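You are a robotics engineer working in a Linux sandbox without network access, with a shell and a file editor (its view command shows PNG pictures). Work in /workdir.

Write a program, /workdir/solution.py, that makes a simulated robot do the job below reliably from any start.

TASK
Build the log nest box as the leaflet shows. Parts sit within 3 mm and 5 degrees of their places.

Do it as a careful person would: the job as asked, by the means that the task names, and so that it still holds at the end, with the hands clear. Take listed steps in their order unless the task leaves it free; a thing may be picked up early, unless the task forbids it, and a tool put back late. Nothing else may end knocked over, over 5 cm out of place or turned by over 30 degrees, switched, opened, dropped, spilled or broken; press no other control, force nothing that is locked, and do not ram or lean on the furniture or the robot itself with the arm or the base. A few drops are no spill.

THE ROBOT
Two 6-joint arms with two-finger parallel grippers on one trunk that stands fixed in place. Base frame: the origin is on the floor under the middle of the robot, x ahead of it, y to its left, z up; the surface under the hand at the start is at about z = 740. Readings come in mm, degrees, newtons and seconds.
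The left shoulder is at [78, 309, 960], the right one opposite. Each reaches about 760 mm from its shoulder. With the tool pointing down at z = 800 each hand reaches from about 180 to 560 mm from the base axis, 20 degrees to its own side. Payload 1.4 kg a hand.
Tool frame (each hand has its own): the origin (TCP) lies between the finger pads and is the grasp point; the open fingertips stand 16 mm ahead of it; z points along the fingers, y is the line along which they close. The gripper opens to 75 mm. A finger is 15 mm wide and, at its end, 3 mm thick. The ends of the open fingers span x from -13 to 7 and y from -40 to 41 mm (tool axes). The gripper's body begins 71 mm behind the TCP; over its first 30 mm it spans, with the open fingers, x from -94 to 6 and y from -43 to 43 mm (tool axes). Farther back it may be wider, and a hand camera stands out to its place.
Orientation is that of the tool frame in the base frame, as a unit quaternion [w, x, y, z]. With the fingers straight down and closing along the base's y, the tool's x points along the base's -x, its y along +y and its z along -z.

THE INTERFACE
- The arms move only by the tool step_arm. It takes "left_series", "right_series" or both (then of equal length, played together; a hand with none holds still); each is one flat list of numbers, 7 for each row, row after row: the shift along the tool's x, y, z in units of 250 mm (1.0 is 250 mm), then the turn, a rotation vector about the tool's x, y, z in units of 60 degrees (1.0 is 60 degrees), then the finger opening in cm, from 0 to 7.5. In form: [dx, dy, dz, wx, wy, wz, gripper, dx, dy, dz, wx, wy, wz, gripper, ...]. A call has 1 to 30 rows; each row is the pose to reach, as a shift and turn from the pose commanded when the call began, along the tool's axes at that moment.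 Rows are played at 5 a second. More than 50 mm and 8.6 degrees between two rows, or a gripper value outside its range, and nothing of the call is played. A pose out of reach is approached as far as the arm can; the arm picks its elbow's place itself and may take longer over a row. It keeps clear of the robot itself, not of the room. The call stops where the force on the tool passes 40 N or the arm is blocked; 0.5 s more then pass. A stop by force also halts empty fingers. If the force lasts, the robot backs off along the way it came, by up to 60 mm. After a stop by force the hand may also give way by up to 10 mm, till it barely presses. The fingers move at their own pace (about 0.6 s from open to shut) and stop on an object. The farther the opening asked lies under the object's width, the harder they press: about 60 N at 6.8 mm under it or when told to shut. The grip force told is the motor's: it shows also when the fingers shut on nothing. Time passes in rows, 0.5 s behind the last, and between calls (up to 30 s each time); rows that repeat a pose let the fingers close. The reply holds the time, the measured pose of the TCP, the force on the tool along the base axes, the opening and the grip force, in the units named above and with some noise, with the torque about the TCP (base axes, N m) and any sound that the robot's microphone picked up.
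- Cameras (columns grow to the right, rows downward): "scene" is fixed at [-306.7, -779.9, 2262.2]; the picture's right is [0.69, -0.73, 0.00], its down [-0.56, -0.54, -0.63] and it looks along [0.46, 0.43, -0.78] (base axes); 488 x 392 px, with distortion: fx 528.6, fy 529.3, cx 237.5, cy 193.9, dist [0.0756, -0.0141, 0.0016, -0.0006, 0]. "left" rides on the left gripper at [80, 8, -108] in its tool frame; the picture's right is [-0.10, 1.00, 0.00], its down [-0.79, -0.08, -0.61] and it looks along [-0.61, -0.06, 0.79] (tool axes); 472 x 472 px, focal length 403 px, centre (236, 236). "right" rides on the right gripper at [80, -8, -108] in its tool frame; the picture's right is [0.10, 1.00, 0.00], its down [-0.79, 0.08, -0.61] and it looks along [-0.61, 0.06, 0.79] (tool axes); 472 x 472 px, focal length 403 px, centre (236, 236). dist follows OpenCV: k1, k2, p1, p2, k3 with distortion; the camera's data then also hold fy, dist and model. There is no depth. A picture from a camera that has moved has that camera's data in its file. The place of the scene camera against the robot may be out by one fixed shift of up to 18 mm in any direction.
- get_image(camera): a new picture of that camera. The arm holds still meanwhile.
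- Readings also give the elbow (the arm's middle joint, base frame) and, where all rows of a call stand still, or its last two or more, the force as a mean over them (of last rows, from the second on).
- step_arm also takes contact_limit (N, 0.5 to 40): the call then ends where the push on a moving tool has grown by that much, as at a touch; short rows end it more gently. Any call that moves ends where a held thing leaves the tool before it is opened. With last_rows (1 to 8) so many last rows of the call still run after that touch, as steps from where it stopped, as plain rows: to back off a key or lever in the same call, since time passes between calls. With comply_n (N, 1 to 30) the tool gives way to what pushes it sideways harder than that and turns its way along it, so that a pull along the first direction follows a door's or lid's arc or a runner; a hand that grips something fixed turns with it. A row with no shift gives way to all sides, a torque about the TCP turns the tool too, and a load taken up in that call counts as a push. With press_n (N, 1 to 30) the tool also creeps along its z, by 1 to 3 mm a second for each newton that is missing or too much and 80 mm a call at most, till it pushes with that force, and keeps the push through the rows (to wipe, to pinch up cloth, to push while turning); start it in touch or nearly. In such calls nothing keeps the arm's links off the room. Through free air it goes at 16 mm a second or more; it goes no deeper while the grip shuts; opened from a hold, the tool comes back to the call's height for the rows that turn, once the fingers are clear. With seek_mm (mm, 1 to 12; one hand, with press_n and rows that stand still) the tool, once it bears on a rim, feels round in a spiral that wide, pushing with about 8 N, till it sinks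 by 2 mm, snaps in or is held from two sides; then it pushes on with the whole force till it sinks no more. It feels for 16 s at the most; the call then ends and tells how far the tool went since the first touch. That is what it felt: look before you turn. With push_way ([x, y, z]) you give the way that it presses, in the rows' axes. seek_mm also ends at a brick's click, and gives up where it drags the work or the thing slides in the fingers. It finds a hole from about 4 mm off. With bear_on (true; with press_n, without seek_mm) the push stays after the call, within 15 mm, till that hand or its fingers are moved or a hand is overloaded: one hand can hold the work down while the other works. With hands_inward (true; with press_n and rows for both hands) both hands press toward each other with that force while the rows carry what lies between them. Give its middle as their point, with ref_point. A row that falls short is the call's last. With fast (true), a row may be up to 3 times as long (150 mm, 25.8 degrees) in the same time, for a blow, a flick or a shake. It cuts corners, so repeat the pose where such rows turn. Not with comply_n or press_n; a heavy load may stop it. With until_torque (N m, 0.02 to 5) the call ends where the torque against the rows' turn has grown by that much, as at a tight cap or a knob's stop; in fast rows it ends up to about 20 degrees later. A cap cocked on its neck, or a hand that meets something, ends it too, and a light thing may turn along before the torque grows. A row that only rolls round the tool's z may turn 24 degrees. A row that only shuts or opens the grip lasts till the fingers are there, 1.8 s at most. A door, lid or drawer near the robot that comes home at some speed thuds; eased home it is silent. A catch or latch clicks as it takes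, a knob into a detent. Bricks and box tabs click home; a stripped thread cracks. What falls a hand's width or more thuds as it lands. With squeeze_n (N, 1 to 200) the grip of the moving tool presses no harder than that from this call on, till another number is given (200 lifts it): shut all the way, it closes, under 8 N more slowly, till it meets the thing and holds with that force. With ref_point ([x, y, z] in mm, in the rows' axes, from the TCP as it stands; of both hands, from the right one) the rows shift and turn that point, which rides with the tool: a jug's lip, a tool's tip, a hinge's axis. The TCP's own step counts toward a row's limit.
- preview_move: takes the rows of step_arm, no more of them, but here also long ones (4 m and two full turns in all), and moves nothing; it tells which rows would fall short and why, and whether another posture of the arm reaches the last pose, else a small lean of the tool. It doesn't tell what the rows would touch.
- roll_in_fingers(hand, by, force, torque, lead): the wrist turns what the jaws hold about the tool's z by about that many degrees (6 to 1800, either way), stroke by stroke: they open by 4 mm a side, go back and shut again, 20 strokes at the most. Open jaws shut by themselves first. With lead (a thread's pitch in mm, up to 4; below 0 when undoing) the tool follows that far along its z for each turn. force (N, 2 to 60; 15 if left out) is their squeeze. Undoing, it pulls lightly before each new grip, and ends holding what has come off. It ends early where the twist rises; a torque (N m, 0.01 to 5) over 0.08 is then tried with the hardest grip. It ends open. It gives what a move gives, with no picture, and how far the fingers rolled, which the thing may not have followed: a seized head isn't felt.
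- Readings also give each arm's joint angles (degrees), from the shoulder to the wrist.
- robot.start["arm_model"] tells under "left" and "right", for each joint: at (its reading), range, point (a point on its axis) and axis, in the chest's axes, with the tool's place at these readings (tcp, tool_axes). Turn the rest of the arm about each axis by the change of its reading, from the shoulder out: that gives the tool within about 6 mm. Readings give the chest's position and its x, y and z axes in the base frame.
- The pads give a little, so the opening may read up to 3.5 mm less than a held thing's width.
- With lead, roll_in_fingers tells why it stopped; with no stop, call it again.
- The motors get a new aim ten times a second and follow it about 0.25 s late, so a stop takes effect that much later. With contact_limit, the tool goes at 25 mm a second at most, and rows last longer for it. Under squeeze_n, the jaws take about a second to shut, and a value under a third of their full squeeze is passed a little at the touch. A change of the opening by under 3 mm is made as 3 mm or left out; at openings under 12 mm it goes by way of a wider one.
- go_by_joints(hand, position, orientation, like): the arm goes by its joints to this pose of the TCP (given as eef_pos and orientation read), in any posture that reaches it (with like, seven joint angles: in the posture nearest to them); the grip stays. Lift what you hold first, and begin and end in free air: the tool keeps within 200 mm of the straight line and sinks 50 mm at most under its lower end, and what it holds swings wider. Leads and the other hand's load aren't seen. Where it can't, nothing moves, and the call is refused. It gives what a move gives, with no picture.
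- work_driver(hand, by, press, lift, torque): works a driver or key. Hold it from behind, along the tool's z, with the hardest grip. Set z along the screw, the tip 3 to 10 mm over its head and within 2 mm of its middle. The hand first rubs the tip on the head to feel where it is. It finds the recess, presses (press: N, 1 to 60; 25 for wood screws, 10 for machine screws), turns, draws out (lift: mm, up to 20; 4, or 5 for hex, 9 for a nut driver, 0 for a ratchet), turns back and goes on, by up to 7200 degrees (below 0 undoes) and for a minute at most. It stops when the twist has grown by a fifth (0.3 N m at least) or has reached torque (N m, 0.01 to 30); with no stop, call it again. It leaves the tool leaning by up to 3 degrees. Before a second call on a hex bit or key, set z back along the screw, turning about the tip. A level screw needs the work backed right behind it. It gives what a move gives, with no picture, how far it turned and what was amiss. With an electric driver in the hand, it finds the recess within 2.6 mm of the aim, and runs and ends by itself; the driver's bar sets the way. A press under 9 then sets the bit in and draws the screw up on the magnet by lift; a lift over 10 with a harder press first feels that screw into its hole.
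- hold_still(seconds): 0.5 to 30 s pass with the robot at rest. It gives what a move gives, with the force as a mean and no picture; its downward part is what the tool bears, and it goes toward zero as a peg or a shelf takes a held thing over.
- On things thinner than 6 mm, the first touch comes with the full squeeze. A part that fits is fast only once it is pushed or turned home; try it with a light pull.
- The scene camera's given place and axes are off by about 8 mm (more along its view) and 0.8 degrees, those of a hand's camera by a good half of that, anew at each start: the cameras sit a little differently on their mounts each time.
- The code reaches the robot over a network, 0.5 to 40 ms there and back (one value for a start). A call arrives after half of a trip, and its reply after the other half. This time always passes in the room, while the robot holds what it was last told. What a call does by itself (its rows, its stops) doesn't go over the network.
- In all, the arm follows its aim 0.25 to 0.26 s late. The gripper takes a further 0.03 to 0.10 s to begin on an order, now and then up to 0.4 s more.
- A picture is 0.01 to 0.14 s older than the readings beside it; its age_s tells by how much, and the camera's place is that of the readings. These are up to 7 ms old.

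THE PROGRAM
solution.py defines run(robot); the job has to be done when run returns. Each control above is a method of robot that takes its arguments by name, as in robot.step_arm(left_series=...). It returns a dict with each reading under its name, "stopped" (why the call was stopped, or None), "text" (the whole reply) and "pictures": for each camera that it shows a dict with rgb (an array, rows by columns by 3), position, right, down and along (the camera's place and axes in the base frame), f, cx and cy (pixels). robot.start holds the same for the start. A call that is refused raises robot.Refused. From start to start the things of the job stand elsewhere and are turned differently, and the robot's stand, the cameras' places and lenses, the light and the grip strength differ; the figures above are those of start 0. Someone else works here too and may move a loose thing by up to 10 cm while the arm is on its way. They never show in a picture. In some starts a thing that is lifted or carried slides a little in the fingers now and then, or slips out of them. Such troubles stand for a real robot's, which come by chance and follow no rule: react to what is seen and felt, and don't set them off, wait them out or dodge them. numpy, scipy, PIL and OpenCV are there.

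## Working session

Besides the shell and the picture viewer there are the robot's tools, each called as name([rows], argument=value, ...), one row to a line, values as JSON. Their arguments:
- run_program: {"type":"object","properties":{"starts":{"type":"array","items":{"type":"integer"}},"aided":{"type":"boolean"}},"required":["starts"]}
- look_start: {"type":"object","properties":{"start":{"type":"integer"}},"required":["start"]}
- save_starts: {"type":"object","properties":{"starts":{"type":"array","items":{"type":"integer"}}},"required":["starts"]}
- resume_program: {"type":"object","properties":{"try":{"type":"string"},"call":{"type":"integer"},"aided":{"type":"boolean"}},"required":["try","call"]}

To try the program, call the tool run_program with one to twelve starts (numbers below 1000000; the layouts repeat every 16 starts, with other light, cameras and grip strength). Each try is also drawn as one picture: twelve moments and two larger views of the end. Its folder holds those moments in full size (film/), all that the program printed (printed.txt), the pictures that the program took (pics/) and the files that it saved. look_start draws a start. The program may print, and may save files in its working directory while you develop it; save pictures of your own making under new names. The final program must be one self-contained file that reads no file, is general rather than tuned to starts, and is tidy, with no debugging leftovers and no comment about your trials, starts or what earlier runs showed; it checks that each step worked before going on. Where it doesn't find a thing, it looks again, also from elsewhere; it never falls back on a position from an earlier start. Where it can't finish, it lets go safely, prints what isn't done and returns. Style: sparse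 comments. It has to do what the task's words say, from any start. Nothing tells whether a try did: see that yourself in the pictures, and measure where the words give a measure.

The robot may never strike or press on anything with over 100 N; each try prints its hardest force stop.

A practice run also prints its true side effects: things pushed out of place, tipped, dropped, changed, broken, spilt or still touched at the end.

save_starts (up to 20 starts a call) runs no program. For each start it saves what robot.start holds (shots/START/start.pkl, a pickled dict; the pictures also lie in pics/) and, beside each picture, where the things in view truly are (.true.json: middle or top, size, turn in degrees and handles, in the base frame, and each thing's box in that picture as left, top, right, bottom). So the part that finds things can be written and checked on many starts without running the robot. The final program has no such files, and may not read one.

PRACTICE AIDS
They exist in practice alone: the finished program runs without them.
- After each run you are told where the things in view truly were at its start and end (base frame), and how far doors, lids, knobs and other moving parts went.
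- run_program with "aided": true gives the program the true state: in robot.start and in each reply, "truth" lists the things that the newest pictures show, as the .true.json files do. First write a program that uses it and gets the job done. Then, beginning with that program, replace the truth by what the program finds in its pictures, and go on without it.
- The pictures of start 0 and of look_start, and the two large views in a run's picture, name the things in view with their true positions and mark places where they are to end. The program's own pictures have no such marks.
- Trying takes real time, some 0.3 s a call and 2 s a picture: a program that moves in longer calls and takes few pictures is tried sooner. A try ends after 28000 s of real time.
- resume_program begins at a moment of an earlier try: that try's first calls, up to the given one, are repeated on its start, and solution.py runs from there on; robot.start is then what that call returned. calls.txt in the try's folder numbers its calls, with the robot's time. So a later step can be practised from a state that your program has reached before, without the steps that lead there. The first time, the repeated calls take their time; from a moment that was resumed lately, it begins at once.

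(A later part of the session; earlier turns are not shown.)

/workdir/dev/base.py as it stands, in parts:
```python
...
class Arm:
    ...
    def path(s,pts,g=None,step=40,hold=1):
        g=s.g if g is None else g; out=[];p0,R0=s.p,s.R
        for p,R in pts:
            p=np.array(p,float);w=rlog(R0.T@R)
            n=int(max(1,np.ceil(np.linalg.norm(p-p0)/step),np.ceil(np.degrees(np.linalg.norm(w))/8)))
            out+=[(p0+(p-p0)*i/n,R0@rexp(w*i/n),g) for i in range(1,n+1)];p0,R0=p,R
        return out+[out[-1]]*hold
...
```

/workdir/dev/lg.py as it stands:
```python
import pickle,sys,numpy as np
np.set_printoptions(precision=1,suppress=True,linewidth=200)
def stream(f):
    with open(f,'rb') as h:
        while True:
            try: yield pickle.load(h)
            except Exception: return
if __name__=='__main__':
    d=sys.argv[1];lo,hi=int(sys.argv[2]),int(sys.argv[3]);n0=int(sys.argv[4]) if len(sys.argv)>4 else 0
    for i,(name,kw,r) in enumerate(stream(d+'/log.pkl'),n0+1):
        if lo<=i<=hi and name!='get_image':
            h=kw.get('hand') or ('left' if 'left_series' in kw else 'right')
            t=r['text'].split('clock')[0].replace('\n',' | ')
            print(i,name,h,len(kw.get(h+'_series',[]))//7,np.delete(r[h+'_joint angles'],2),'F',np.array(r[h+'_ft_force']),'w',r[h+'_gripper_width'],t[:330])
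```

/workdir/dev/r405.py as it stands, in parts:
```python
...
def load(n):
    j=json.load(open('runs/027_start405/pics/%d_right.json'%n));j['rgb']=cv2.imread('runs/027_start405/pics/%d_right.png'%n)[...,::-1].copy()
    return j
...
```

run_program(starts=[500,501,503,504,505,506,507,509,510,511,517,519], aided=true)

```text
start 500: the program ran to its end; ended at 1198 s after 709 calls; force stops 0; side effects: none; picture: runs/029_start500/film.png
truly, at the start (base frame, mm): nest box floor middle [575.0, 44.0, 755.0], turned -93.0 degrees; long log middle [350.0, 242.0, 754.0], turned -87.0 degrees; long log middle [396.0, 267.0, 754.0], turned -93.0 degrees; short log middle [584.0, -78.0, 754.0], turned 176.0 degrees; short log middle [445.0, -151.0, 754.0], turned -6.0 degrees; long log middle [450.0, 241.0, 754.0], turned -91.0 degrees; long log middle [568.0, 241.0, 754.0], turned -84.0 degrees; short log middle [431.0, -196.0, 754.0], turned 0.0 degrees; short log middle [530.0, -439.0, 754.0], turned 4.0 degrees; long log middle [709.0, 71.0, 754.0], turned 90.0 degrees; long log middle [619.0, 262.0, 754.0], turned -92.0 degrees; short log middle [462.0, -245.0, 754.0], turned 2.0 degrees; short log middle [410.0, -337.0, 754.0], turned 35.0 degrees; long log middle [716.0, 275.0, 754.0], turned -50.0 degrees; long log middle [374.0, -27.0, 754.0], turned 76.0 degrees; holed gable middle [478.0, 498.0, 772.0], turned -35.0 degrees
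truly, at the end (base frame, mm): nest box floor middle [440.0, 50.0, 755.0], turned -89.0 degrees; long log middle [439.0, 103.0, 798.0], turned -179.0 degrees; short log middle [502.0, 51.0, 784.0], turned -89.0 degrees; short log middle [378.0, 49.0, 784.0], turned 91.0 degrees; long log middle [439.0, 102.0, 770.0], turned -179.0 degrees; short log middle [502.0, 52.0, 812.0], turned 91.0 degrees; short log middle [378.0, 50.0, 839.0], turned 91.0 degrees; long log middle [439.0, 103.0, 853.0], turned -179.0 degrees; short log middle [378.0, 49.0, 812.0], turned 91.0 degrees; short log middle [502.0, 52.0, 839.0], turned 91.0 degrees; long log middle [440.0, 103.0, 825.0], turned 1.0 degrees; holed gable middle [378.0, 49.0, 885.0], turned -89.0 degrees; plain gable middle [502.0, 52.0, 885.0], turned 91.0 degrees; green roof middle [439.0, 51.0, 909.0], turned 91.0 degrees
The nest box is built.

start 501: the program ran to its end; ended at 791 s after 477 calls; force stops 0; side effects: none; picture: runs/029_start501/film.png
truly, at the start (base frame, mm): nest box floor middle [480.0, 0.0, 755.0], turned -90.0 degrees; long log middle [290.0, 190.0, 754.0], turned -64.0 degrees; long log middle [383.0, 520.0, 754.0], turned -35.0 degrees; short log middle [449.0, -118.0, 754.0], turned 7.0 degrees; short log middle [336.0, -230.0, 754.0], turned 17.0 degrees; long log middle [381.0, 210.0, 754.0], turned -92.0 degrees; long log middle [422.0, 229.0, 754.0], turned -93.0 degrees; short log middle [526.0, -464.0, 754.0], turned 171.0 degrees; short log middle [365.0, -306.0, 754.0], turned 167.0 degrees; long log middle [462.0, 213.0, 754.0], turned 89.0 degrees; long log middle [535.0, 219.0, 754.0], turned -80.0 degrees; short log middle [338.0,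 -360.0, 754.0], turned 1.0 degrees; short log middle [328.0, -523.0, 754.0], turned 102.0 degrees; long log middle [615.0, 151.0, 754.0], turned -97.0 degrees; long log middle [271.0, -88.0, 754.0], turned -104.0 degrees; holed gable middle [350.0, 384.0, 772.0], turned -24.0 degrees
truly, at the end (base frame, mm): nest box floor middle [399.0, -19.0, 755.0], turned -90.0 degrees; long log middle [399.0, 33.0, 770.0], turned 0.0 degrees; long log middle [399.0, 34.0, 825.0], turned 0.0 degrees; short log middle [337.0, -18.0, 839.0], turned 90.0 degrees; short log middle [461.0, -19.0, 784.0], turned 90.0 degrees; long log middle [399.0, -71.0, 770.0], turned -180.0 degrees; long log middle [398.0, 33.0, 798.0], turned -180.0 degrees; short log middle [337.0, -19.0, 812.0], turned -90.0 degrees; short log middle [337.0, -20.0, 784.0], turned -90.0 degrees; long log middle [399.0, -71.0, 798.0], turned 0.0 degrees; long log middle [400.0, -70.0, 825.0], turned 0.0 degrees; short log middle [461.0, -19.0, 812.0], turned 90.0 degrees; short log middle [461.0, -18.0, 839.0], turned -90.0 degrees; long log middle [400.0, -70.0, 853.0], turned 0.0 degrees; long log middle [399.0, 34.0, 853.0], turned 0.0 degrees; holed gable middle [338.0, -19.0, 885.0], turned -90.0 degrees
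The nest box is built.

start 503: the program ran to its end; ended at 890 s after 528 calls; force stops 0; side effects: none; picture: runs/029_start503/film.png
truly, at the start (base frame, mm): nest box floor middle [616.0, -115.0, 755.0], turned -96.0 degrees; long log middle [388.0, 145.0, 754.0], turned -99.0 degrees; long log middle [417.0, 398.0, 754.0], turned 34.0 degrees; short log middle [440.0, -317.0, 754.0], turned -127.0 degrees; short log middle [402.0, -212.0, 754.0], turned -2.0 degrees; long log middle [330.0, 190.0, 754.0], turned -91.0 degrees; long log middle [477.0, 160.0, 754.0], turned -66.0 degrees; short log middle [485.0, -654.0, 754.0], turned 128.0 degrees; short log middle [434.0, -415.0, 754.0], turned -6.0 degrees; long log middle [566.0, 138.0, 754.0], turned -92.0 degrees; long log middle [626.0, 141.0, 754.0], turned -88.0 degrees; short log middle [413.0, -457.0, 754.0], turned 0.0 degrees; short log middle [527.0, -510.0, 754.0], turned 0.0 degrees; long log middle [684.0, 104.0, 754.0], turned -89.0 degrees; long log middle [378.0, -54.0, 754.0], turned -83.0 degrees; holed gable middle [606.0, 319.0, 772.0], turned -163.0 degrees
truly, at the end (base frame, mm): nest box floor middle [436.0, -49.0, 755.0], turned -91.0 degrees; long log middle [434.0, -102.0, 825.0], turned -2.0 degrees; short log middle [373.0, -48.0, 784.0], turned -92.0 degrees; long log middle [437.0, 3.0, 770.0], turned -2.0 degrees; long log middle [434.0, -101.0, 770.0], turned -2.0 degrees; short log middle [374.0, -47.0, 839.0], turned -92.0 degrees; long log middle [434.0, -101.0, 798.0], turned -2.0 degrees; short log middle [373.0, -48.0, 812.0], turned 88.0 degrees; long log middle [437.0, 2.0, 853.0], turned -2.0 degrees; long log middle [437.0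, 3.0, 798.0], turned -2.0 degrees; green roof middle [436.0, -49.0, 909.0], turned 88.0 degrees
The nest box is built.

start 504: the program ran to its end; ended at 811 s after 484 calls; force stops 0; side effects: none; picture: runs/029_start504/film.png
truly, at the start (base frame, mm): nest box floor middle [534.0, -110.0, 755.0], turned -95.0 degrees; long log middle [305.0, 127.0, 754.0], turned -85.0 degrees; long log middle [380.0, 125.0, 754.0], turned -91.0 degrees; short log middle [450.0, -235.0, 754.0], turned 6.0 degrees; short log middle [381.0, -296.0, 754.0], turned -1.0 degrees; long log middle [427.0, 132.0, 754.0], turned -93.0 degrees; long log middle [677.0, 219.0, 754.0], turned 86.0 degrees; short log middle [384.0, -353.0, 754.0], turned -1.0 degrees; short log middle [406.0, -401.0, 754.0], turned -8.0 degrees; long log middle [523.0, 306.0, 754.0], turned -78.0 degrees; long log middle [542.0, 90.0, 754.0], turned -106.0 degrees; short log middle [284.0, -440.0, 754.0], turned -89.0 degrees; long log middle [609.0, 159.0, 754.0], turned -94.0 degrees; long log middle [381.0, 14.0, 754.0], turned -1.0 degrees; holed gable middle [341.0, 303.0, 772.0], turned 61.0 degrees; plain gable middle [630.0, 422.0, 772.0], turned -83.0 degrees
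truly, at the end (base frame, mm): nest box floor middle [416.0, -29.0, 755.0], turned -91.0 degrees; long log middle [413.0, -80.0, 825.0], turned -2.0 degrees; long log middle [413.0, -81.0, 798.0], turned 178.0 degrees; long log middle [414.0, -81.0, 853.0], turned -2.0 degrees; green roof middle [415.0, -28.0, 909.0], turned -92.0 degrees
The nest box is built.

start 505: the program ran to its end; ended at 737 s after 436 calls; force stops 0; side effects: none; picture: runs/029_start505/film.png
truly, at the start (base frame, mm): nest box floor middle [452.0, -80.0, 755.0], turned -93.0 degrees; long log middle [283.0, 145.0, 754.0], turned -95.0 degrees; long log middle [424.0, 60.0, 754.0], turned 1.0 degrees; short log middle [198.0, 159.0, 754.0], turned 89.0 degrees; short log middle [289.0, -259.0, 754.0], turned -2.0 degrees; long log middle [328.0, 200.0, 754.0], turned -91.0 degrees; long log middle [384.0, 225.0, 754.0], turned -89.0 degrees; short log middle [284.0, -304.0, 754.0], turned -6.0 degrees; short log middle [315.0, -428.0, 754.0], turned -165.0 degrees; long log middle [430.0, 175.0, 754.0], turned -89.0 degrees; long log middle [611.0, 37.0, 754.0], turned 88.0 degrees; short log middle [380.0, -512.0, 754.0], turned -162.0 degrees; short log middle [286.0, -359.0, 754.0], turned -7.0 degrees; long log middle [557.0, 124.0, 754.0], turned 102.0 degrees; long log middle [233.0, -75.0, 754.0], turned -91.0 degrees; holed gable middle [307.0, 428.0, 772.0], turned -157.0 degrees
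truly, at the end (base frame, mm): nest box floor middle [408.0, -36.0, 755.0], turned -91.0 degrees; long log middle [406.0, -87.0, 798.0], turned 178.0 degrees; long log middle [406.0, -87.0, 853.0], turned -2.0 degrees; short log middle [346.0, -33.0, 839.0], turned 89.0 degrees; short log middle [469.0, -37.0, 784.0], turned 89.0 degrees; long log middle [408.0, 17.0, 798.0], turned -1.0 degrees; long log middle [406.0, -87.0, 825.0], turned -1.0 degrees; short log middle [345.0, -34.0, 812.0], turned 89.0 degrees; short log middle [345.0, -34.0, 784.0], turned -91.0 degrees; long log middle [406.0, -88.0, 770.0], turned -1.0 degrees; long log middle [409.0, 17.0, 825.0], turned 179.0 degrees; short log middle [470.0, -37.0, 839.0], turned -91.0 degrees; short log middle [469.0, -37.0, 812.0], turned 89.0 degrees; long log middle [409.0, 16.0, 770.0], turned 179.0 degrees; long log middle [409.0, 17.0, 853.0], turned 178.0 degrees; plain gable middle [469.0, -37.0, 885.0], turned 89.0 degrees
The nest box is built.

start 506: the program ran to its end; ended at 734 s after 441 calls; force stops 0; side effects: none; picture: runs/029_start506/film.png
truly, at the start (base frame, mm): nest box floor middle [480.0, -50.0, 755.0], turned -90.0 degrees; long log middle [289.0, 194.0, 754.0], turned -90.0 degrees; long log middle [327.0, 170.0, 754.0], turned -92.0 degrees; short log middle [338.0, -169.0, 754.0], turned -85.0 degrees; short log middle [649.0, -19.0, 754.0], turned -79.0 degrees; long log middle [372.0, 142.0, 754.0], turned -95.0 degrees; long log middle [418.0, 165.0, 754.0], turned -89.0 degrees; short log middle [349.0, -305.0, 754.0], turned 0.0 degrees; short log middle [385.0, -352.0, 754.0], turned -2.0 degrees; long log middle [472.0, 143.0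, 754.0], turned -85.0 degrees; long log middle [547.0, 186.0, 754.0], turned -101.0 degrees; short log middle [381.0, -407.0, 754.0], turned -14.0 degrees; short log middle [364.0, -522.0, 754.0], turned 123.0 degrees; long log middle [597.0, 254.0, 754.0], turned -89.0 degrees; long log middle [276.0, -115.0, 754.0], turned -88.0 degrees; holed gable middle [463.0, 367.0, 772.0], turned 103.0 degrees
truly, at the end (base frame, mm): nest box floor middle [419.0, -57.0, 755.0], turned -89.0 degrees; long log middle [420.0, -107.0, 853.0], turned 1.0 degrees; long log middle [419.0, -108.0, 825.0], turned -179.0 degrees; short log middle [481.0, -56.0, 784.0], turned -89.0 degrees; short log middle [356.0, -57.0, 839.0], turned -89.0 degrees; long log middle [418.0, -5.0, 770.0], turned 1.0 degrees; long log middle [418.0, -5.0, 798.0], turned 1.0 degrees; short log middle [357.0, -58.0, 784.0], turned 91.0 degrees; short log middle [480.0, -55.0, 812.0], turned 91.0 degrees; long log middle [419.0, -109.0, 798.0], turned 1.0 degrees; long log middle [417.0, -4.0, 825.0], turned -179.0 degrees; short log middle [356.0, -57.0, 812.0], turned 91.0 degrees; short log middle [480.0, -54.0, 839.0], turned -89.0 degrees; long log middle [417.0, -3.0, 853.0], turned 1.0 degrees; long log middle [420.0, -109.0, 770.0], turned -179.0 degrees; holed gable middle [356.0, -57.0, 885.0], turned -89.0 degrees
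The nest box is built.

start 507: the program ran to its end; ended at 740 s after 443 calls; force stops 0; side effects: none; picture: runs/029_start507/film.png
truly, at the start (base frame, mm): nest box floor middle [543.0, 66.0, 755.0], turned -89.0 degrees; long log middle [359.0, 453.0, 754.0], turned 102.0 degrees; long log middle [339.0, 258.0, 754.0], turned 79.0 degrees; short log middle [396.0, -110.0, 754.0], turned -4.0 degrees; short log middle [391.0, -155.0, 754.0], turned -4.0 degrees; long log middle [434.0, 282.0, 754.0], turned -93.0 degrees; long log middle [490.0, 270.0, 754.0], turned -92.0 degrees; short log middle [388.0, -197.0, 754.0], turned 3.0 degrees; short log middle [377.0, -252.0, 754.0], turned -11.0 degrees; long log middle [579.0, 276.0, 754.0], turned -88.0 degrees; long log middle [694.0, 243.0, 754.0], turned 79.0 degrees; short log middle [524.0, -170.0, 754.0], turned -112.0 degrees; short log middle [413.0, -425.0, 754.0], turned -150.0 degrees; long log middle [627.0, 280.0, 754.0], turned -84.0 degrees; long log middle [316.0, 61.0, 754.0], turned -80.0 degrees; holed gable middle [546.0, 437.0, 772.0], turned -5.0 degrees
truly, at the end (base frame, mm): nest box floor middle [410.0, 45.0, 755.0], turned -90.0 degrees; long log middle [410.0, 97.0, 825.0], turned 0.0 degrees; long log middle [410.0, -7.0, 770.0], turned 0.0 degrees; short log middle [472.0, 44.0, 784.0], turned 90.0 degrees; short log middle [348.0, 44.0, 784.0], turned 90.0 degrees; long log middle [410.0, 97.0, 770.0], turned -180.0 degrees; long log middle [411.0, -7.0, 798.0], turned -180.0 degrees; short log middle [348.0, 44.0, 812.0], turned 90.0 degrees; short log middle [472.0, 46.0, 839.0], turned 90.0 degrees; long log middle [409.0, 97.0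, 798.0], turned 0.0 degrees; long log middle [410.0, 98.0, 853.0], turned -180.0 degrees; short log middle [472.0, 45.0, 812.0], turned -90.0 degrees; short log middle [348.0, 45.0, 839.0], turned -90.0 degrees; long log middle [411.0, -6.0, 853.0], turned 0.0 degrees; long log middle [410.0, -7.0, 825.0], turned -180.0 degrees; holed gable middle [349.0, 45.0, 885.0], turned -90.0 degrees
The nest box is built.

start 509: the program ran to its end; ended at 771 s after 467 calls; force stops 0; side effects: none; picture: runs/029_start509/film.png
truly, at the start (base frame, mm): nest box floor middle [492.0, 62.0, 755.0], turned -96.0 degrees; long log middle [336.0, 281.0, 754.0], turned -89.0 degrees; long log middle [383.0, 264.0, 754.0], turned -91.0 degrees; short log middle [414.0, -101.0, 754.0], turned -3.0 degrees; short log middle [409.0, -160.0, 754.0], turned 1.0 degrees; long log middle [435.0, 272.0, 754.0], turned -93.0 degrees; long log middle [479.0, 268.0, 754.0], turned -89.0 degrees; short log middle [410.0, -208.0, 754.0], turned 8.0 degrees; short log middle [417.0, -263.0, 754.0], turned 9.0 degrees; long log middle [524.0, 260.0, 754.0], turned -93.0 degrees; long log middle [594.0, 271.0, 754.0], turned -99.0 degrees; short log middle [412.0, -316.0, 754.0], turned -3.0 degrees; short log middle [527.0, -401.0, 754.0], turned 13.0 degrees; long log middle [678.0, 232.0, 754.0], turned -110.0 degrees; long log middle [332.0, 22.0, 754.0], turned -95.0 degrees; holed gable middle [408.0, 465.0, 772.0], turned -67.0 degrees
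truly, at the end (base frame, mm): nest box floor middle [430.0, 39.0, 755.0], turned -91.0 degrees; long log middle [429.0, -13.0, 825.0], turned 180.0 degrees; long log middle [429.0, -13.0, 770.0], turned 0.0 degrees; short log middle [492.0, 39.0, 784.0], turned -90.0 degrees; short log middle [368.0, 39.0, 784.0], turned 90.0 degrees; long log middle [430.0, 91.0, 770.0], turned 180.0 degrees; long log middle [430.0, -13.0, 798.0], turned -180.0 degrees; short log middle [492.0, 39.0, 812.0], turned 90.0 degrees; short log middle [368.0, 39.0, 812.0], turned 90.0 degrees; long log middle [430.0, 91.0, 798.0], turned 0.0 degrees; long log middle [429.0, -13.0, 853.0], turned 179.0 degrees; short log middle [492.0, 39.0, 839.0], turned 89.0 degrees; short log middle [368.0, 40.0, 839.0], turned 89.0 degrees; long log middle [430.0, 91.0, 853.0], turned -1.0 degrees; long log middle [430.0, 91.0, 825.0], turned 180.0 degrees; holed gable middle [368.0, 39.0, 885.0], turned 89.0 degrees
The nest box is built.

start 510: the program ran to its end; ended at 764 s after 451 calls; force stops 0; side effects: none; picture: runs/029_start510/film.png
truly, at the start (base frame, mm): nest box floor middle [430.0, 100.0, 755.0], turned -90.0 degrees; long log middle [301.0, 441.0, 754.0], turned -180.0 degrees; long log middle [242.0, 326.0, 754.0], turned -104.0 degrees; short log middle [403.0, -16.0, 754.0], turned -3.0 degrees; short log middle [277.0, -107.0, 754.0], turned -11.0 degrees; long log middle [299.0, 308.0, 754.0], turned -92.0 degrees; long log middle [375.0, 328.0, 754.0], turned -90.0 degrees; short log middle [316.0, -165.0, 754.0], turned 8.0 degrees; short log middle [275.0, -211.0, 754.0], turned -180.0 degrees; long log middle [433.0, 291.0,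 754.0], turned 82.0 degrees; long log middle [373.0, 519.0, 754.0], turned 6.0 degrees; short log middle [332.0, -313.0, 754.0], turned 29.0 degrees; short log middle [306.0, -58.0, 754.0], turned 179.0 degrees; long log middle [527.0, 321.0, 754.0], turned -122.0 degrees; long log middle [209.0, 78.0, 754.0], turned -93.0 degrees; holed gable middle [221.0, 543.0, 772.0], turned 62.0 degrees
truly, at the end (base frame, mm): nest box floor middle [388.0, 66.0, 755.0], turned -90.0 degrees; long log middle [388.0, 118.0, 798.0], turned -180.0 degrees; short log middle [450.0, 66.0, 839.0], turned 90.0 degrees; short log middle [326.0, 65.0, 784.0], turned -90.0 degrees; long log middle [388.0, 118.0, 770.0], turned -180.0 degrees; short log middle [450.0, 66.0, 784.0], turned 90.0 degrees; short log middle [326.0, 66.0, 839.0], turned -90.0 degrees; long log middle [388.0, 118.0, 825.0], turned 0.0 degrees; short log middle [450.0, 65.0, 812.0], turned 90.0 degrees; short log middle [326.0, 66.0, 812.0], turned -90.0 degrees; long log middle [387.0, 119.0, 853.0], turned 0.0 degrees; holed gable middle [325.0, 66.0, 885.0], turned -90.0 degrees; plain gable middle [449.0, 66.0, 885.0], turned -90.0 degrees; green roof middle [386.0, 66.0, 909.0], turned -90.0 degrees
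The nest box is built.

start 511: the program ran to its end; ended at 766 s after 454 calls; force stops 0; side effects: none; picture: runs/029_start511/film.png
truly, at the start (base frame, mm): nest box floor middle [567.0, 91.0, 755.0], turned -84.0 degrees; long log middle [358.0, 354.0, 754.0], turned -96.0 degrees; long log middle [417.0, 294.0, 754.0], turned -81.0 degrees; short log middle [417.0, -55.0, 754.0], turned -6.0 degrees; short log middle [437.0, -116.0, 754.0], turned -8.0 degrees; long log middle [479.0, 328.0, 754.0], turned -85.0 degrees; long log middle [531.0, 299.0, 754.0], turned -97.0 degrees; short log middle [452.0, -211.0, 754.0], turned 4.0 degrees; short log middle [440.0, -405.0, 754.0], turned -148.0 degrees; long log middle [619.0, 333.0, 754.0], turned -78.0 degrees; long log middle [729.0, 118.0, 754.0], turned 87.0 degrees; short log middle [453.0, -260.0, 754.0], turned 6.0 degrees; short log middle [473.0, -319.0, 754.0], turned 9.0 degrees; long log middle [725.0, 328.0, 754.0], turned -85.0 degrees; long log middle [364.0, 67.0, 754.0], turned -84.0 degrees; holed gable middle [439.0, 500.0, 772.0], turned 162.0 degrees
truly, at the end (base frame, mm): nest box floor middle [450.0, 49.0, 755.0], turned -88.0 degrees; long log middle [451.0, -3.0, 825.0], turned -178.0 degrees; long log middle [448.0, 101.0, 770.0], turned -178.0 degrees; short log middle [388.0, 47.0, 839.0], turned 92.0 degrees; short log middle [512.0, 50.0, 784.0], turned -88.0 degrees; long log middle [448.0, 100.0, 798.0], turned -178.0 degrees; long log middle [451.0, -4.0, 798.0], turned -178.0 degrees; short log middle [388.0, 47.0, 784.0], turned 92.0 degrees; long log middle [448.0, 101.0, 825.0], turned 2.0 degrees; long log middle [448.0,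 100.0, 853.0], turned -178.0 degrees; short log middle [511.0, 50.0, 812.0], turned 92.0 degrees; short log middle [387.0, 47.0, 812.0], turned 91.0 degrees; long log middle [451.0, -4.0, 853.0], turned 2.0 degrees; long log middle [451.0, -3.0, 770.0], turned -178.0 degrees; holed gable middle [388.0, 47.0, 885.0], turned 92.0 degrees; green roof middle [449.0, 49.0, 909.0], turned -88.0 degrees
The nest box is built.

start 517: the program ran to its end; ended at 749 s after 452 calls; force stops 0; side effects: none; picture: runs/029_start517/film.png
truly, at the start (base frame, mm): nest box floor middle [480.0, 0.0, 755.0], turned -90.0 degrees; long log middle [290.0, 190.0, 754.0], turned -64.0 degrees; long log middle [383.0, 520.0, 754.0], turned -35.0 degrees; short log middle [449.0, -118.0, 754.0], turned 7.0 degrees; short log middle [336.0, -230.0, 754.0], turned 17.0 degrees; long log middle [381.0, 210.0, 754.0], turned -92.0 degrees; long log middle [422.0, 229.0, 754.0], turned -93.0 degrees; short log middle [526.0, -464.0, 754.0], turned 171.0 degrees; short log middle [365.0, -306.0, 754.0], turned 167.0 degrees; long log middle [462.0, 213.0, 754.0], turned 89.0 degrees; long log middle [535.0, 219.0, 754.0], turned -80.0 degrees; short log middle [338.0, -360.0, 754.0], turned 1.0 degrees; short log middle [328.0, -523.0, 754.0], turned 102.0 degrees; long log middle [615.0, 151.0, 754.0], turned -97.0 degrees; long log middle [271.0, -88.0, 754.0], turned -104.0 degrees; holed gable middle [350.0, 384.0, 772.0], turned -24.0 degrees
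truly, at the end (base frame, mm): nest box floor middle [413.0, -19.0, 755.0], turned -90.0 degrees; long log middle [413.0, 33.0, 798.0], turned 0.0 degrees; long log middle [413.0, 33.0, 853.0], turned 1.0 degrees; short log middle [351.0, -19.0, 839.0], turned 90.0 degrees; short log middle [475.0, -19.0, 784.0], turned 90.0 degrees; long log middle [413.0, 33.0, 770.0], turned -180.0 degrees; long log middle [413.0, -72.0, 798.0], turned -180.0 degrees; short log middle [351.0, -19.0, 812.0], turned -90.0 degrees; short log middle [351.0, -19.0, 784.0], turned -90.0 degrees; long log middle [413.0, -71.0, 770.0], turned 0.0 degrees; long log middle [413.0, 33.0, 825.0], turned 0.0 degrees; short log middle [475.0, -19.0, 812.0], turned 90.0 degrees; short log middle [475.0, -18.0, 839.0], turned -90.0 degrees; long log middle [414.0, -71.0, 853.0], turned 1.0 degrees; long log middle [413.0, -71.0, 825.0], turned -180.0 degrees; holed gable middle [351.0, -20.0, 885.0], turned -89.0 degrees
The nest box is built.

start 519: the program ran to its end; ended at 870 s after 518 calls; force stops 0; side effects: none; picture: runs/029_start519/film.png
truly, at the start (base frame, mm): nest box floor middle [616.0, -115.0, 755.0], turned -96.0 degrees; long log middle [388.0, 144.0, 754.0], turned -99.0 degrees; long log middle [417.0, 397.0, 754.0], turned 34.0 degrees; short log middle [440.0, -318.0, 754.0], turned -127.0 degrees; short log middle [402.0, -212.0, 754.0], turned -2.0 degrees; long log middle [330.0, 190.0, 754.0], turned -91.0 degrees; long log middle [478.0, 160.0, 754.0], turned -66.0 degrees; short log middle [485.0, -655.0, 754.0], turned 128.0 degrees; short log middle [434.0, -415.0, 754.0], turned -6.0 degrees; long log middle [566.0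, 138.0, 754.0], turned -92.0 degrees; long log middle [627.0, 140.0, 754.0], turned -88.0 degrees; short log middle [413.0, -457.0, 754.0], turned 0.0 degrees; short log middle [527.0, -510.0, 754.0], turned 0.0 degrees; long log middle [684.0, 103.0, 754.0], turned -89.0 degrees; long log middle [378.0, -54.0, 754.0], turned -83.0 degrees; holed gable middle [606.0, 319.0, 772.0], turned -163.0 degrees
truly, at the end (base frame, mm): nest box floor middle [440.0, -46.0, 755.0], turned -91.0 degrees; long log middle [440.0, 6.0, 825.0], turned -1.0 degrees; long log middle [440.0, -98.0, 825.0], turned -1.0 degrees; short log middle [502.0, -47.0, 784.0], turned -91.0 degrees; short log middle [503.0, -47.0, 812.0], turned 90.0 degrees; long log middle [440.0, -99.0, 798.0], turned 179.0 degrees; long log middle [439.0, -99.0, 770.0], turned -1.0 degrees; short log middle [378.0, -46.0, 839.0], turned -91.0 degrees; short log middle [378.0, -46.0, 784.0], turned 89.0 degrees; long log middle [442.0, 5.0, 770.0], turned -1.0 degrees; long log middle [439.0, -99.0, 853.0], turned -1.0 degrees; short log middle [378.0, -46.0, 812.0], turned 90.0 degrees; short log middle [502.0, -48.0, 839.0], turned 89.0 degrees; long log middle [441.0, 5.0, 853.0], turned -1.0 degrees; long log middle [441.0, 5.0, 798.0], turned -1.0 degrees; holed gable middle [378.0, -46.0, 885.0], turned 89.0 degrees
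The nest box is built.
```

```bash
cd /workdir && python3 dev/tr.py runs/029_* 2>&1 | cut -c1-200; grep -h -E "^[0-9]+ (!|DROP|STOP|REFUSED|GiveUp|route)" runs/029_*/notes.txt | cut -c1-120 | sed 's/^[0-9]* //' | awk '{print $1,$2,$3}' | sort | uniq -c | sort -rn | head -20; python3 dev/sm.py runs/029_start500 | cut -c1-900
```

```text
029_start500 x -0.5  0.0  0.0  0.0  0.5  0.0  0.0 -0.0  nan  nan | y  0.0  0.0  1.0  0.5  1.0  1.0  1.0  0.1  nan  nan | z -0 -0 nan nan | max 1.5 yaw 0 tilt 0 15
029_start501 x  0.0  0.0 -0.5  0.0  0.5  0.0  0.5  1.0  nan  nan | y  0.0 -0.5  0.0  0.0  1.0  1.0  1.0  0.0  nan  nan | z -0 -0 nan nan | max 1.5 yaw 0 tilt 180 15
029_start503 x -0.5 -1.0 -0.5 -1.0 -0.5  0.0 -0.5  0.0  nan  nan | y  0.0 -0.5  0.0 -0.5 -1.0 -0.5 -0.5  0.0  nan  nan | z -0 -0 nan nan | max 2.0 yaw 1 tilt 0 16
029_start504 x -0.5 -1.0 -1.0 -1.0 -1.5 -1.0 -0.5  0.0  nan  nan | y  0.0  0.0  0.0  0.0  1.0  1.0  0.0  1.0  nan  nan | z -0 -0 nan nan | max 2.4 yaw 1 tilt 0 16
029_start505 x -0.5 -1.0 -1.0 -1.0 -0.5  0.0 -0.5 -1.0  nan  nan | y  0.0  0.5  1.0  0.5  1.0  1.0  1.0  0.9  nan  nan | z -0 -0 nan nan | max 2.0 yaw 1 tilt 0 15
029_start506 x  0.0  0.0 -0.5 -1.0 -1.0 -1.0 -0.5 -1.0  nan  nan | y  0.0  0.0  0.0  1.0  1.0  1.5  2.0  1.1  nan  nan | z -0 -0 nan nan | max 2.3 yaw 0 tilt 0 15
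029_start507 x  0.0  0.0  0.0  0.0  0.0  0.0  0.5  1.0  nan  nan | y  0.0 -1.0  0.0 -0.5  0.0  0.5  1.0  0.0  nan  nan | z -0 -0 nan nan | max 1.5 yaw 0 tilt 0 15
029_start509 x -0.5  0.0  0.0  0.0 -0.5  0.0 -0.5 -0.0  nan  nan | y  0.0  0.0  0.0  0.0  0.0  0.5  0.0 -1.1  nan  nan | z -0 -0 nan nan | max 1.2 yaw 1 tilt 0 15
029_start510 x -0.5  0.0  0.0  0.0  0.0  0.0 -0.5 -1.0  nan  nan | y  0.0 -0.5  0.0 -0.5  0.0  0.0  0.5  0.0  nan  nan | z -0 -0 nan nan | max 1.5 yaw 0 tilt 180 16
029_start511 x -0.5  0.0 -0.5 -1.0 -0.5  0.0 -0.5 -0.0  nan  nan | y  0.0 -0.5 -1.0 -0.5  0.0 -0.5 -1.0  0.2  nan  nan | z -0 -0 nan nan | max 1.5 yaw 1 tilt 0 15
029_start517 x  0.0  0.0  0.0  0.0  0.0  0.0  0.5  0.0  nan  nan | y  0.0  0.0 -0.5  0.0  0.0  0.5  0.0 -1.0  nan  nan | z -0 -0 nan nan | max 1.1 yaw 1 tilt 0 15
029_start519 x  0.5  0.0  0.5  0.5  0.0  0.0  0.0 -0.0  nan  nan | y -1.0 -0.5 -1.0 -0.5  0.0 -1.0 -1.0 -1.1  nan  nan | z -0 -0 nan nan | max 1.5 yaw 1 tilt 0 15
mean [[-0.2 -0.2 -0.3 -0.4 -0.3 -0.2 -0.2 -0.1  nan  nan]
 [-0.1 -0.2 -0.  -0.   0.3  0.4  0.3  0.   nan  nan]
 [ 0.   0.1  0.2  0.3 -0.6 -0.5 -0.4 -0.4  nan  nan]]
      2 route left h
      1 ! not seated
      1 ! in the
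runs/029_start500 s5 <32 site [445 40] 8 now 60 [581 36 755 ]> <32 relocate long [379 -32 754 ] ('right', 0, 2)> <45 relocate ridge [448 26 748] ('left', 0, 2)> <50 pinch width 13.0 tilt 0 pitch 15> <59 resync False [-0 0 -1 1 0 0 ]> <71 slid floor True [447 43 755 ] 89 goal [445 40] 89 0> 
  71:l1l ad aD   | 92:l2l aD   | 107:s1r aD   | 123:s2r aD   | 138:l3l aD   | 154:l4l aD   | 169:s3r aD   | 185:s4r aD   | 200:l5r aD  
  216:l6! <216 relocate long [629 252 754 ] ('left', 15, 9)>  | 233:l6l aD   | 248:s5r aaD   | 266:s6r aD  
  282:l7! <282 relocate long [717 60 753] ('left', 40, 18)> <292 pinch width 24.8 tilt 40 pitch 27>  | 300:l7l aD  
  315:l8! <315 relocate long [726 264 754 ] ('left', 22, 13)>  | 331:l8l aD  
  346:pgl aD REL[ 0.2 -0.7 -0.4  0.2 -0.1  2.4]  | 362:hgl aD  
  378:rll <378 route left h 815 spare -1> s1 <382 stand up ridge 90 [464 457 747 ] [28, 30] [0, None]> <386 pinch width 16.2 tilt 0 pitch 15> <388 hand over (([ 457 , -116, 962]), 38, ([-40, 0, 19]), 1)> <395 pinch width 12.6 tilt 0 pitch 39> <398 handed [-18 -0 42 ] q 0 w 12> 
  405:rlr <409 pinch width 13.0 tilt 0 pitch 27> ad ad ad ad ad 
  458:rlr <462 pinch width 12.6 tilt 0 pitch 27> aaad ad ad ad ad 
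  519:rlr <523 pinch width 12.6 tilt 0 pitch 27> ad ad aad ad ad REL[0.9 0.9 8.1 0.9 0.8 8. ] <577 ! not seated ridge log True> <579 relocate ridge [448 46 914] ('left', 0, 1)> <584 pinch width 13.0 tilt 0 pitch 15> s2 <596 stand up ridge 180 [472 305 748] [40, 40] [0, None]> <600 pinch width 13.0 tilt 0 pitch 15> <602 hand over (([317, -15, 976]), 164, ([-30 , -12, 8]), 1)> <611 handed [33 8 4] q 0 w 16> <618 stand up ridge 90 [ 463 -174 747 ] [25, 30] [None, 0]> <624 hand over (([364, -86, 929]), 119, ([40 , -0 , 19]), 1)> <630 pinch width 13.0 tilt 0 pitch 21> <633 handed [-31 -0 33] q 0 w 13> 
  640:rll <644 pinch width 13.0 tilt 0 pitch 15> ad aD  
  664:r0! <664 relocate roof [ 682 -263 782] []> <677 slid roof True [ 514 -275 782] -66 goal [ 493 -274] -71 28> 
  677:r1r <681 pinch width 13.7 tilt 0 pitch 33> aaD  END t=3082 cpu=113
above 40 med [-0.6 -0.4 21.6 -0.6 -0.5 21.4] sd [1.7 1.5 4.2 1.7 1.5 4.4]
felt 18 med [0.5 0.1 0.6 0.5 0.  0.6] sd [1.1 0.5 0.7 1.1 0.7 0.5]
down 18 med [ 0.3 -0.1  0.6  0.3 -0.1  0.6] sd [0.7 0.3 0.5 0.7 0.4 0.3]
released 19 med [ 0.1  0.   0.2  0.1 -0.1  0.2] sd [0.5 0.5 1.8 0.5 0.5 1.8]
in hand 30 med [ 0.   0.  -0.1  0.   0.  -0.1] sd [0.6 0.1 0.7 0.3 0.2 0.2]
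at grasp 39 med [ 0.2 -0.3  1.   0.   0.1  0. ] sd [1.2 1.9 1.3 0.3 0.2 0.2]
```

```bash
cd /workdir && python3 - <<'E'
import sys;sys.path.insert(0,'dev')
from lg import stream
import pickle
for r in ('501','510'):
    d='runs/029_start'+r
    print(r,[(t['name'],t['centre'],t['tilt']) for t in pickle.load(open(d+'/start.pkl','rb'))['truth'] if t['tilt']>5])
    last=None
    for i,(n,kw,o) in enumerate(stream(d+'/log.pkl')):
        x=[(t['name'],tuple(t['centre']),t['tilt']) for t in o.get('truth',[]) if t['tilt']>60]
        if x and x!=last and (last is None or i%25==0): print(i,x)
        last=x or last
E
python3 dev/sm.py runs/029_start501 runs/029_start510 | cut -c1-700; grep -h -B3 -A6 "in the way" runs/029_*/notes.txt | cut -c1-160
```

```text
501 []
244 [('long log', (434.0, -377.0, 749.0), 90)]
510 []
163 [('long log', (291.0, 322.0, 749.0), 90)]
200 [('long log', (292.0, 331.0, 797.0), 91)]
275 [('long log', (388.0, 15.0, 826.0), 180)]
runs/029_start501 s14 <51 site [400 -20] 7 now 16 [487 3 755 ]> <51 relocate long [279 -86 754 ] ('right', 0, 2)> <65 relocate ridge [360 5 748] ('left', 0, 2)> <70 pinch width 12.9 tilt 0 pitch 15> <78 relocate short [ 457 -114 754 ] ('right', 0, 2)> <101 slid floor True [407 -14 755 ] -89 goal [400 -20] -90 0>  | 101:l1l aD   | 117:l2l aD   | 132:s1r aD   | 148:s2r aD   | 163:l3l aD   | 179:l4l aD   | 194:s3r aD   | 210:s4r aD   | 225:l5l aaD  
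  243:l6r <246 locate 0 0 [ 0 0 0 0 0 -0]> 
  246:l6l ad aD   | 267:s5r aD   | 284:s6r aD  
  301:l7! <301 relocate long [621 156 753] ('left', 15, 8)> 
  318:l7l aD  s1 <336 stand up long 90 [ 445 -374 749 ] [36, 36] [None, 0]> <340 pinch width 26.7 tilt 0 pitch 15> <342 hand over (([513, 180, 911]), 136, ([42, -0, 21]), 1)> <352 handed [-23 -0 42] q 0 w 17>  | 359:l8l aD  
  374:pg! <374 relocate gable [654 365 772] ('left', 22, 11)>  | 392:pgl aaD   | 409:hgl aD  
  424:rll <428 pinch width 12.9 tilt 0 pitch 15> aD  
  440:r0! <440 relocate roof [ 560 -286 782] []> <446 pinch width 13.4 tilt 0 pitch 10> <450 slid roof True [ 471 -288 782] -90 goal [ 470 -288] -90 0> 
  450:r1r <454 pinch width 13.6 tilt 0 pitch 21> aD  END t=1766 cpu=71
runs/029_start510 s7 <36 site [385 60] 6 now 9 [428 104 755 ]> <36 relocate ridge [283 63 748] ('right', 0, 1)> <42 pinch width 12.9 tilt 0 pitch 15> <51 relocate short [305 -55 754 ] ('right', 0, 2)> <63 relocate short [402 -12 754 ] ('right', 0, 1)> <84 slid floor True [386 68 755 ] -89 goal [385 60] -90 0> <84 relocate long [207 79 754 ] ('left', -22, 12)>  | 101:l1l aD   | 116:l2l aD   | 131:s1r aD   | 147:s2l aD  
  163:l3l  | 166:l3l aD  
  181:l4l aD  <196 stand up long 90 [285 325 749 ] [36, 36] [0, None]> <200 pinch width 26.6 tilt 0 pitch 15> <202 hand over (([506, -81, 904]), -131, ([42, 0, 7]), -1)> <211 handed [-22 -0 42] q 0 w 17>  | 218:s3r aD   | 233:s4r aD   | 248:l5l aD   | 265:l6l aD   | 280:s5r aaD  
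  298:s6! <298 relocate short [ 276 -207 754 ] ('right', 0, 2)>  | 310:s6r aD   | 325:l7l aD   | 341:l8l aD  
  356:pgl ad aD  
  377:hg! <377 relocate gable [213 546 772] ('left', 8, 8)>  | 389:hgl aD  
  407:rlr <412 pinch width 12.9 tilt 0 pitch 21> aD  
  424:r1r <428 pinch width 13.3 tilt 0 pitch 27> aD  END t=1814 cpu=67
above 41 med [-0.3 -0.8 18.7 -0.3 -0.7 18.6] sd [1.6 1.5 2.2 1.6 1.5 2. ]
felt 36 med [ 0.1 -0.2  0.3  0.1 -0.1  0.3] sd [1.  0.8 0.5 1.  0.7 0.4]
down 36 med [0.  0.  0.5 0.  0.1 0.5] sd [0.6 0.5 0.4 0.6 0.4 0.4]
released 36 med [-0.1  0.   0.  -0.1  0.1  0.1] sd [0.4 0.3 0.2 0.4 0.3 0.1]
in hand 49 med [0.1 0.  0.  0.  0.  0. ] sd [0.8 0.1 1.5 0.3 0.4 0.2]
at grasp 59 med [-0.2 -0.2  0.7  0.   0.   0. ] sd [1.  1.  1.1 0.2 0.2 0.2]
326 --- long log 7 plans 0
326 relocate long [639.7 139.2 754. ] ('left', 15, 9.3)
329 approach long miss [ 1.8 -3.1  2.7  0.5  0.1 -0.1] seen 302 q 0.80 0.89
329 ! in the way -8.61197439779454
329 search ['long'] 6 leads 52 cells
331 search ['long'] 6 leads 51 cells
333 search ['long'] 6 leads 51 cells
335 checkpoint t=1223 cpu=70 clock=577
335 --- long log 7 plans 0
335 relocate long [639.7 139.7 754. ] ('left', 15, 9.8)
```

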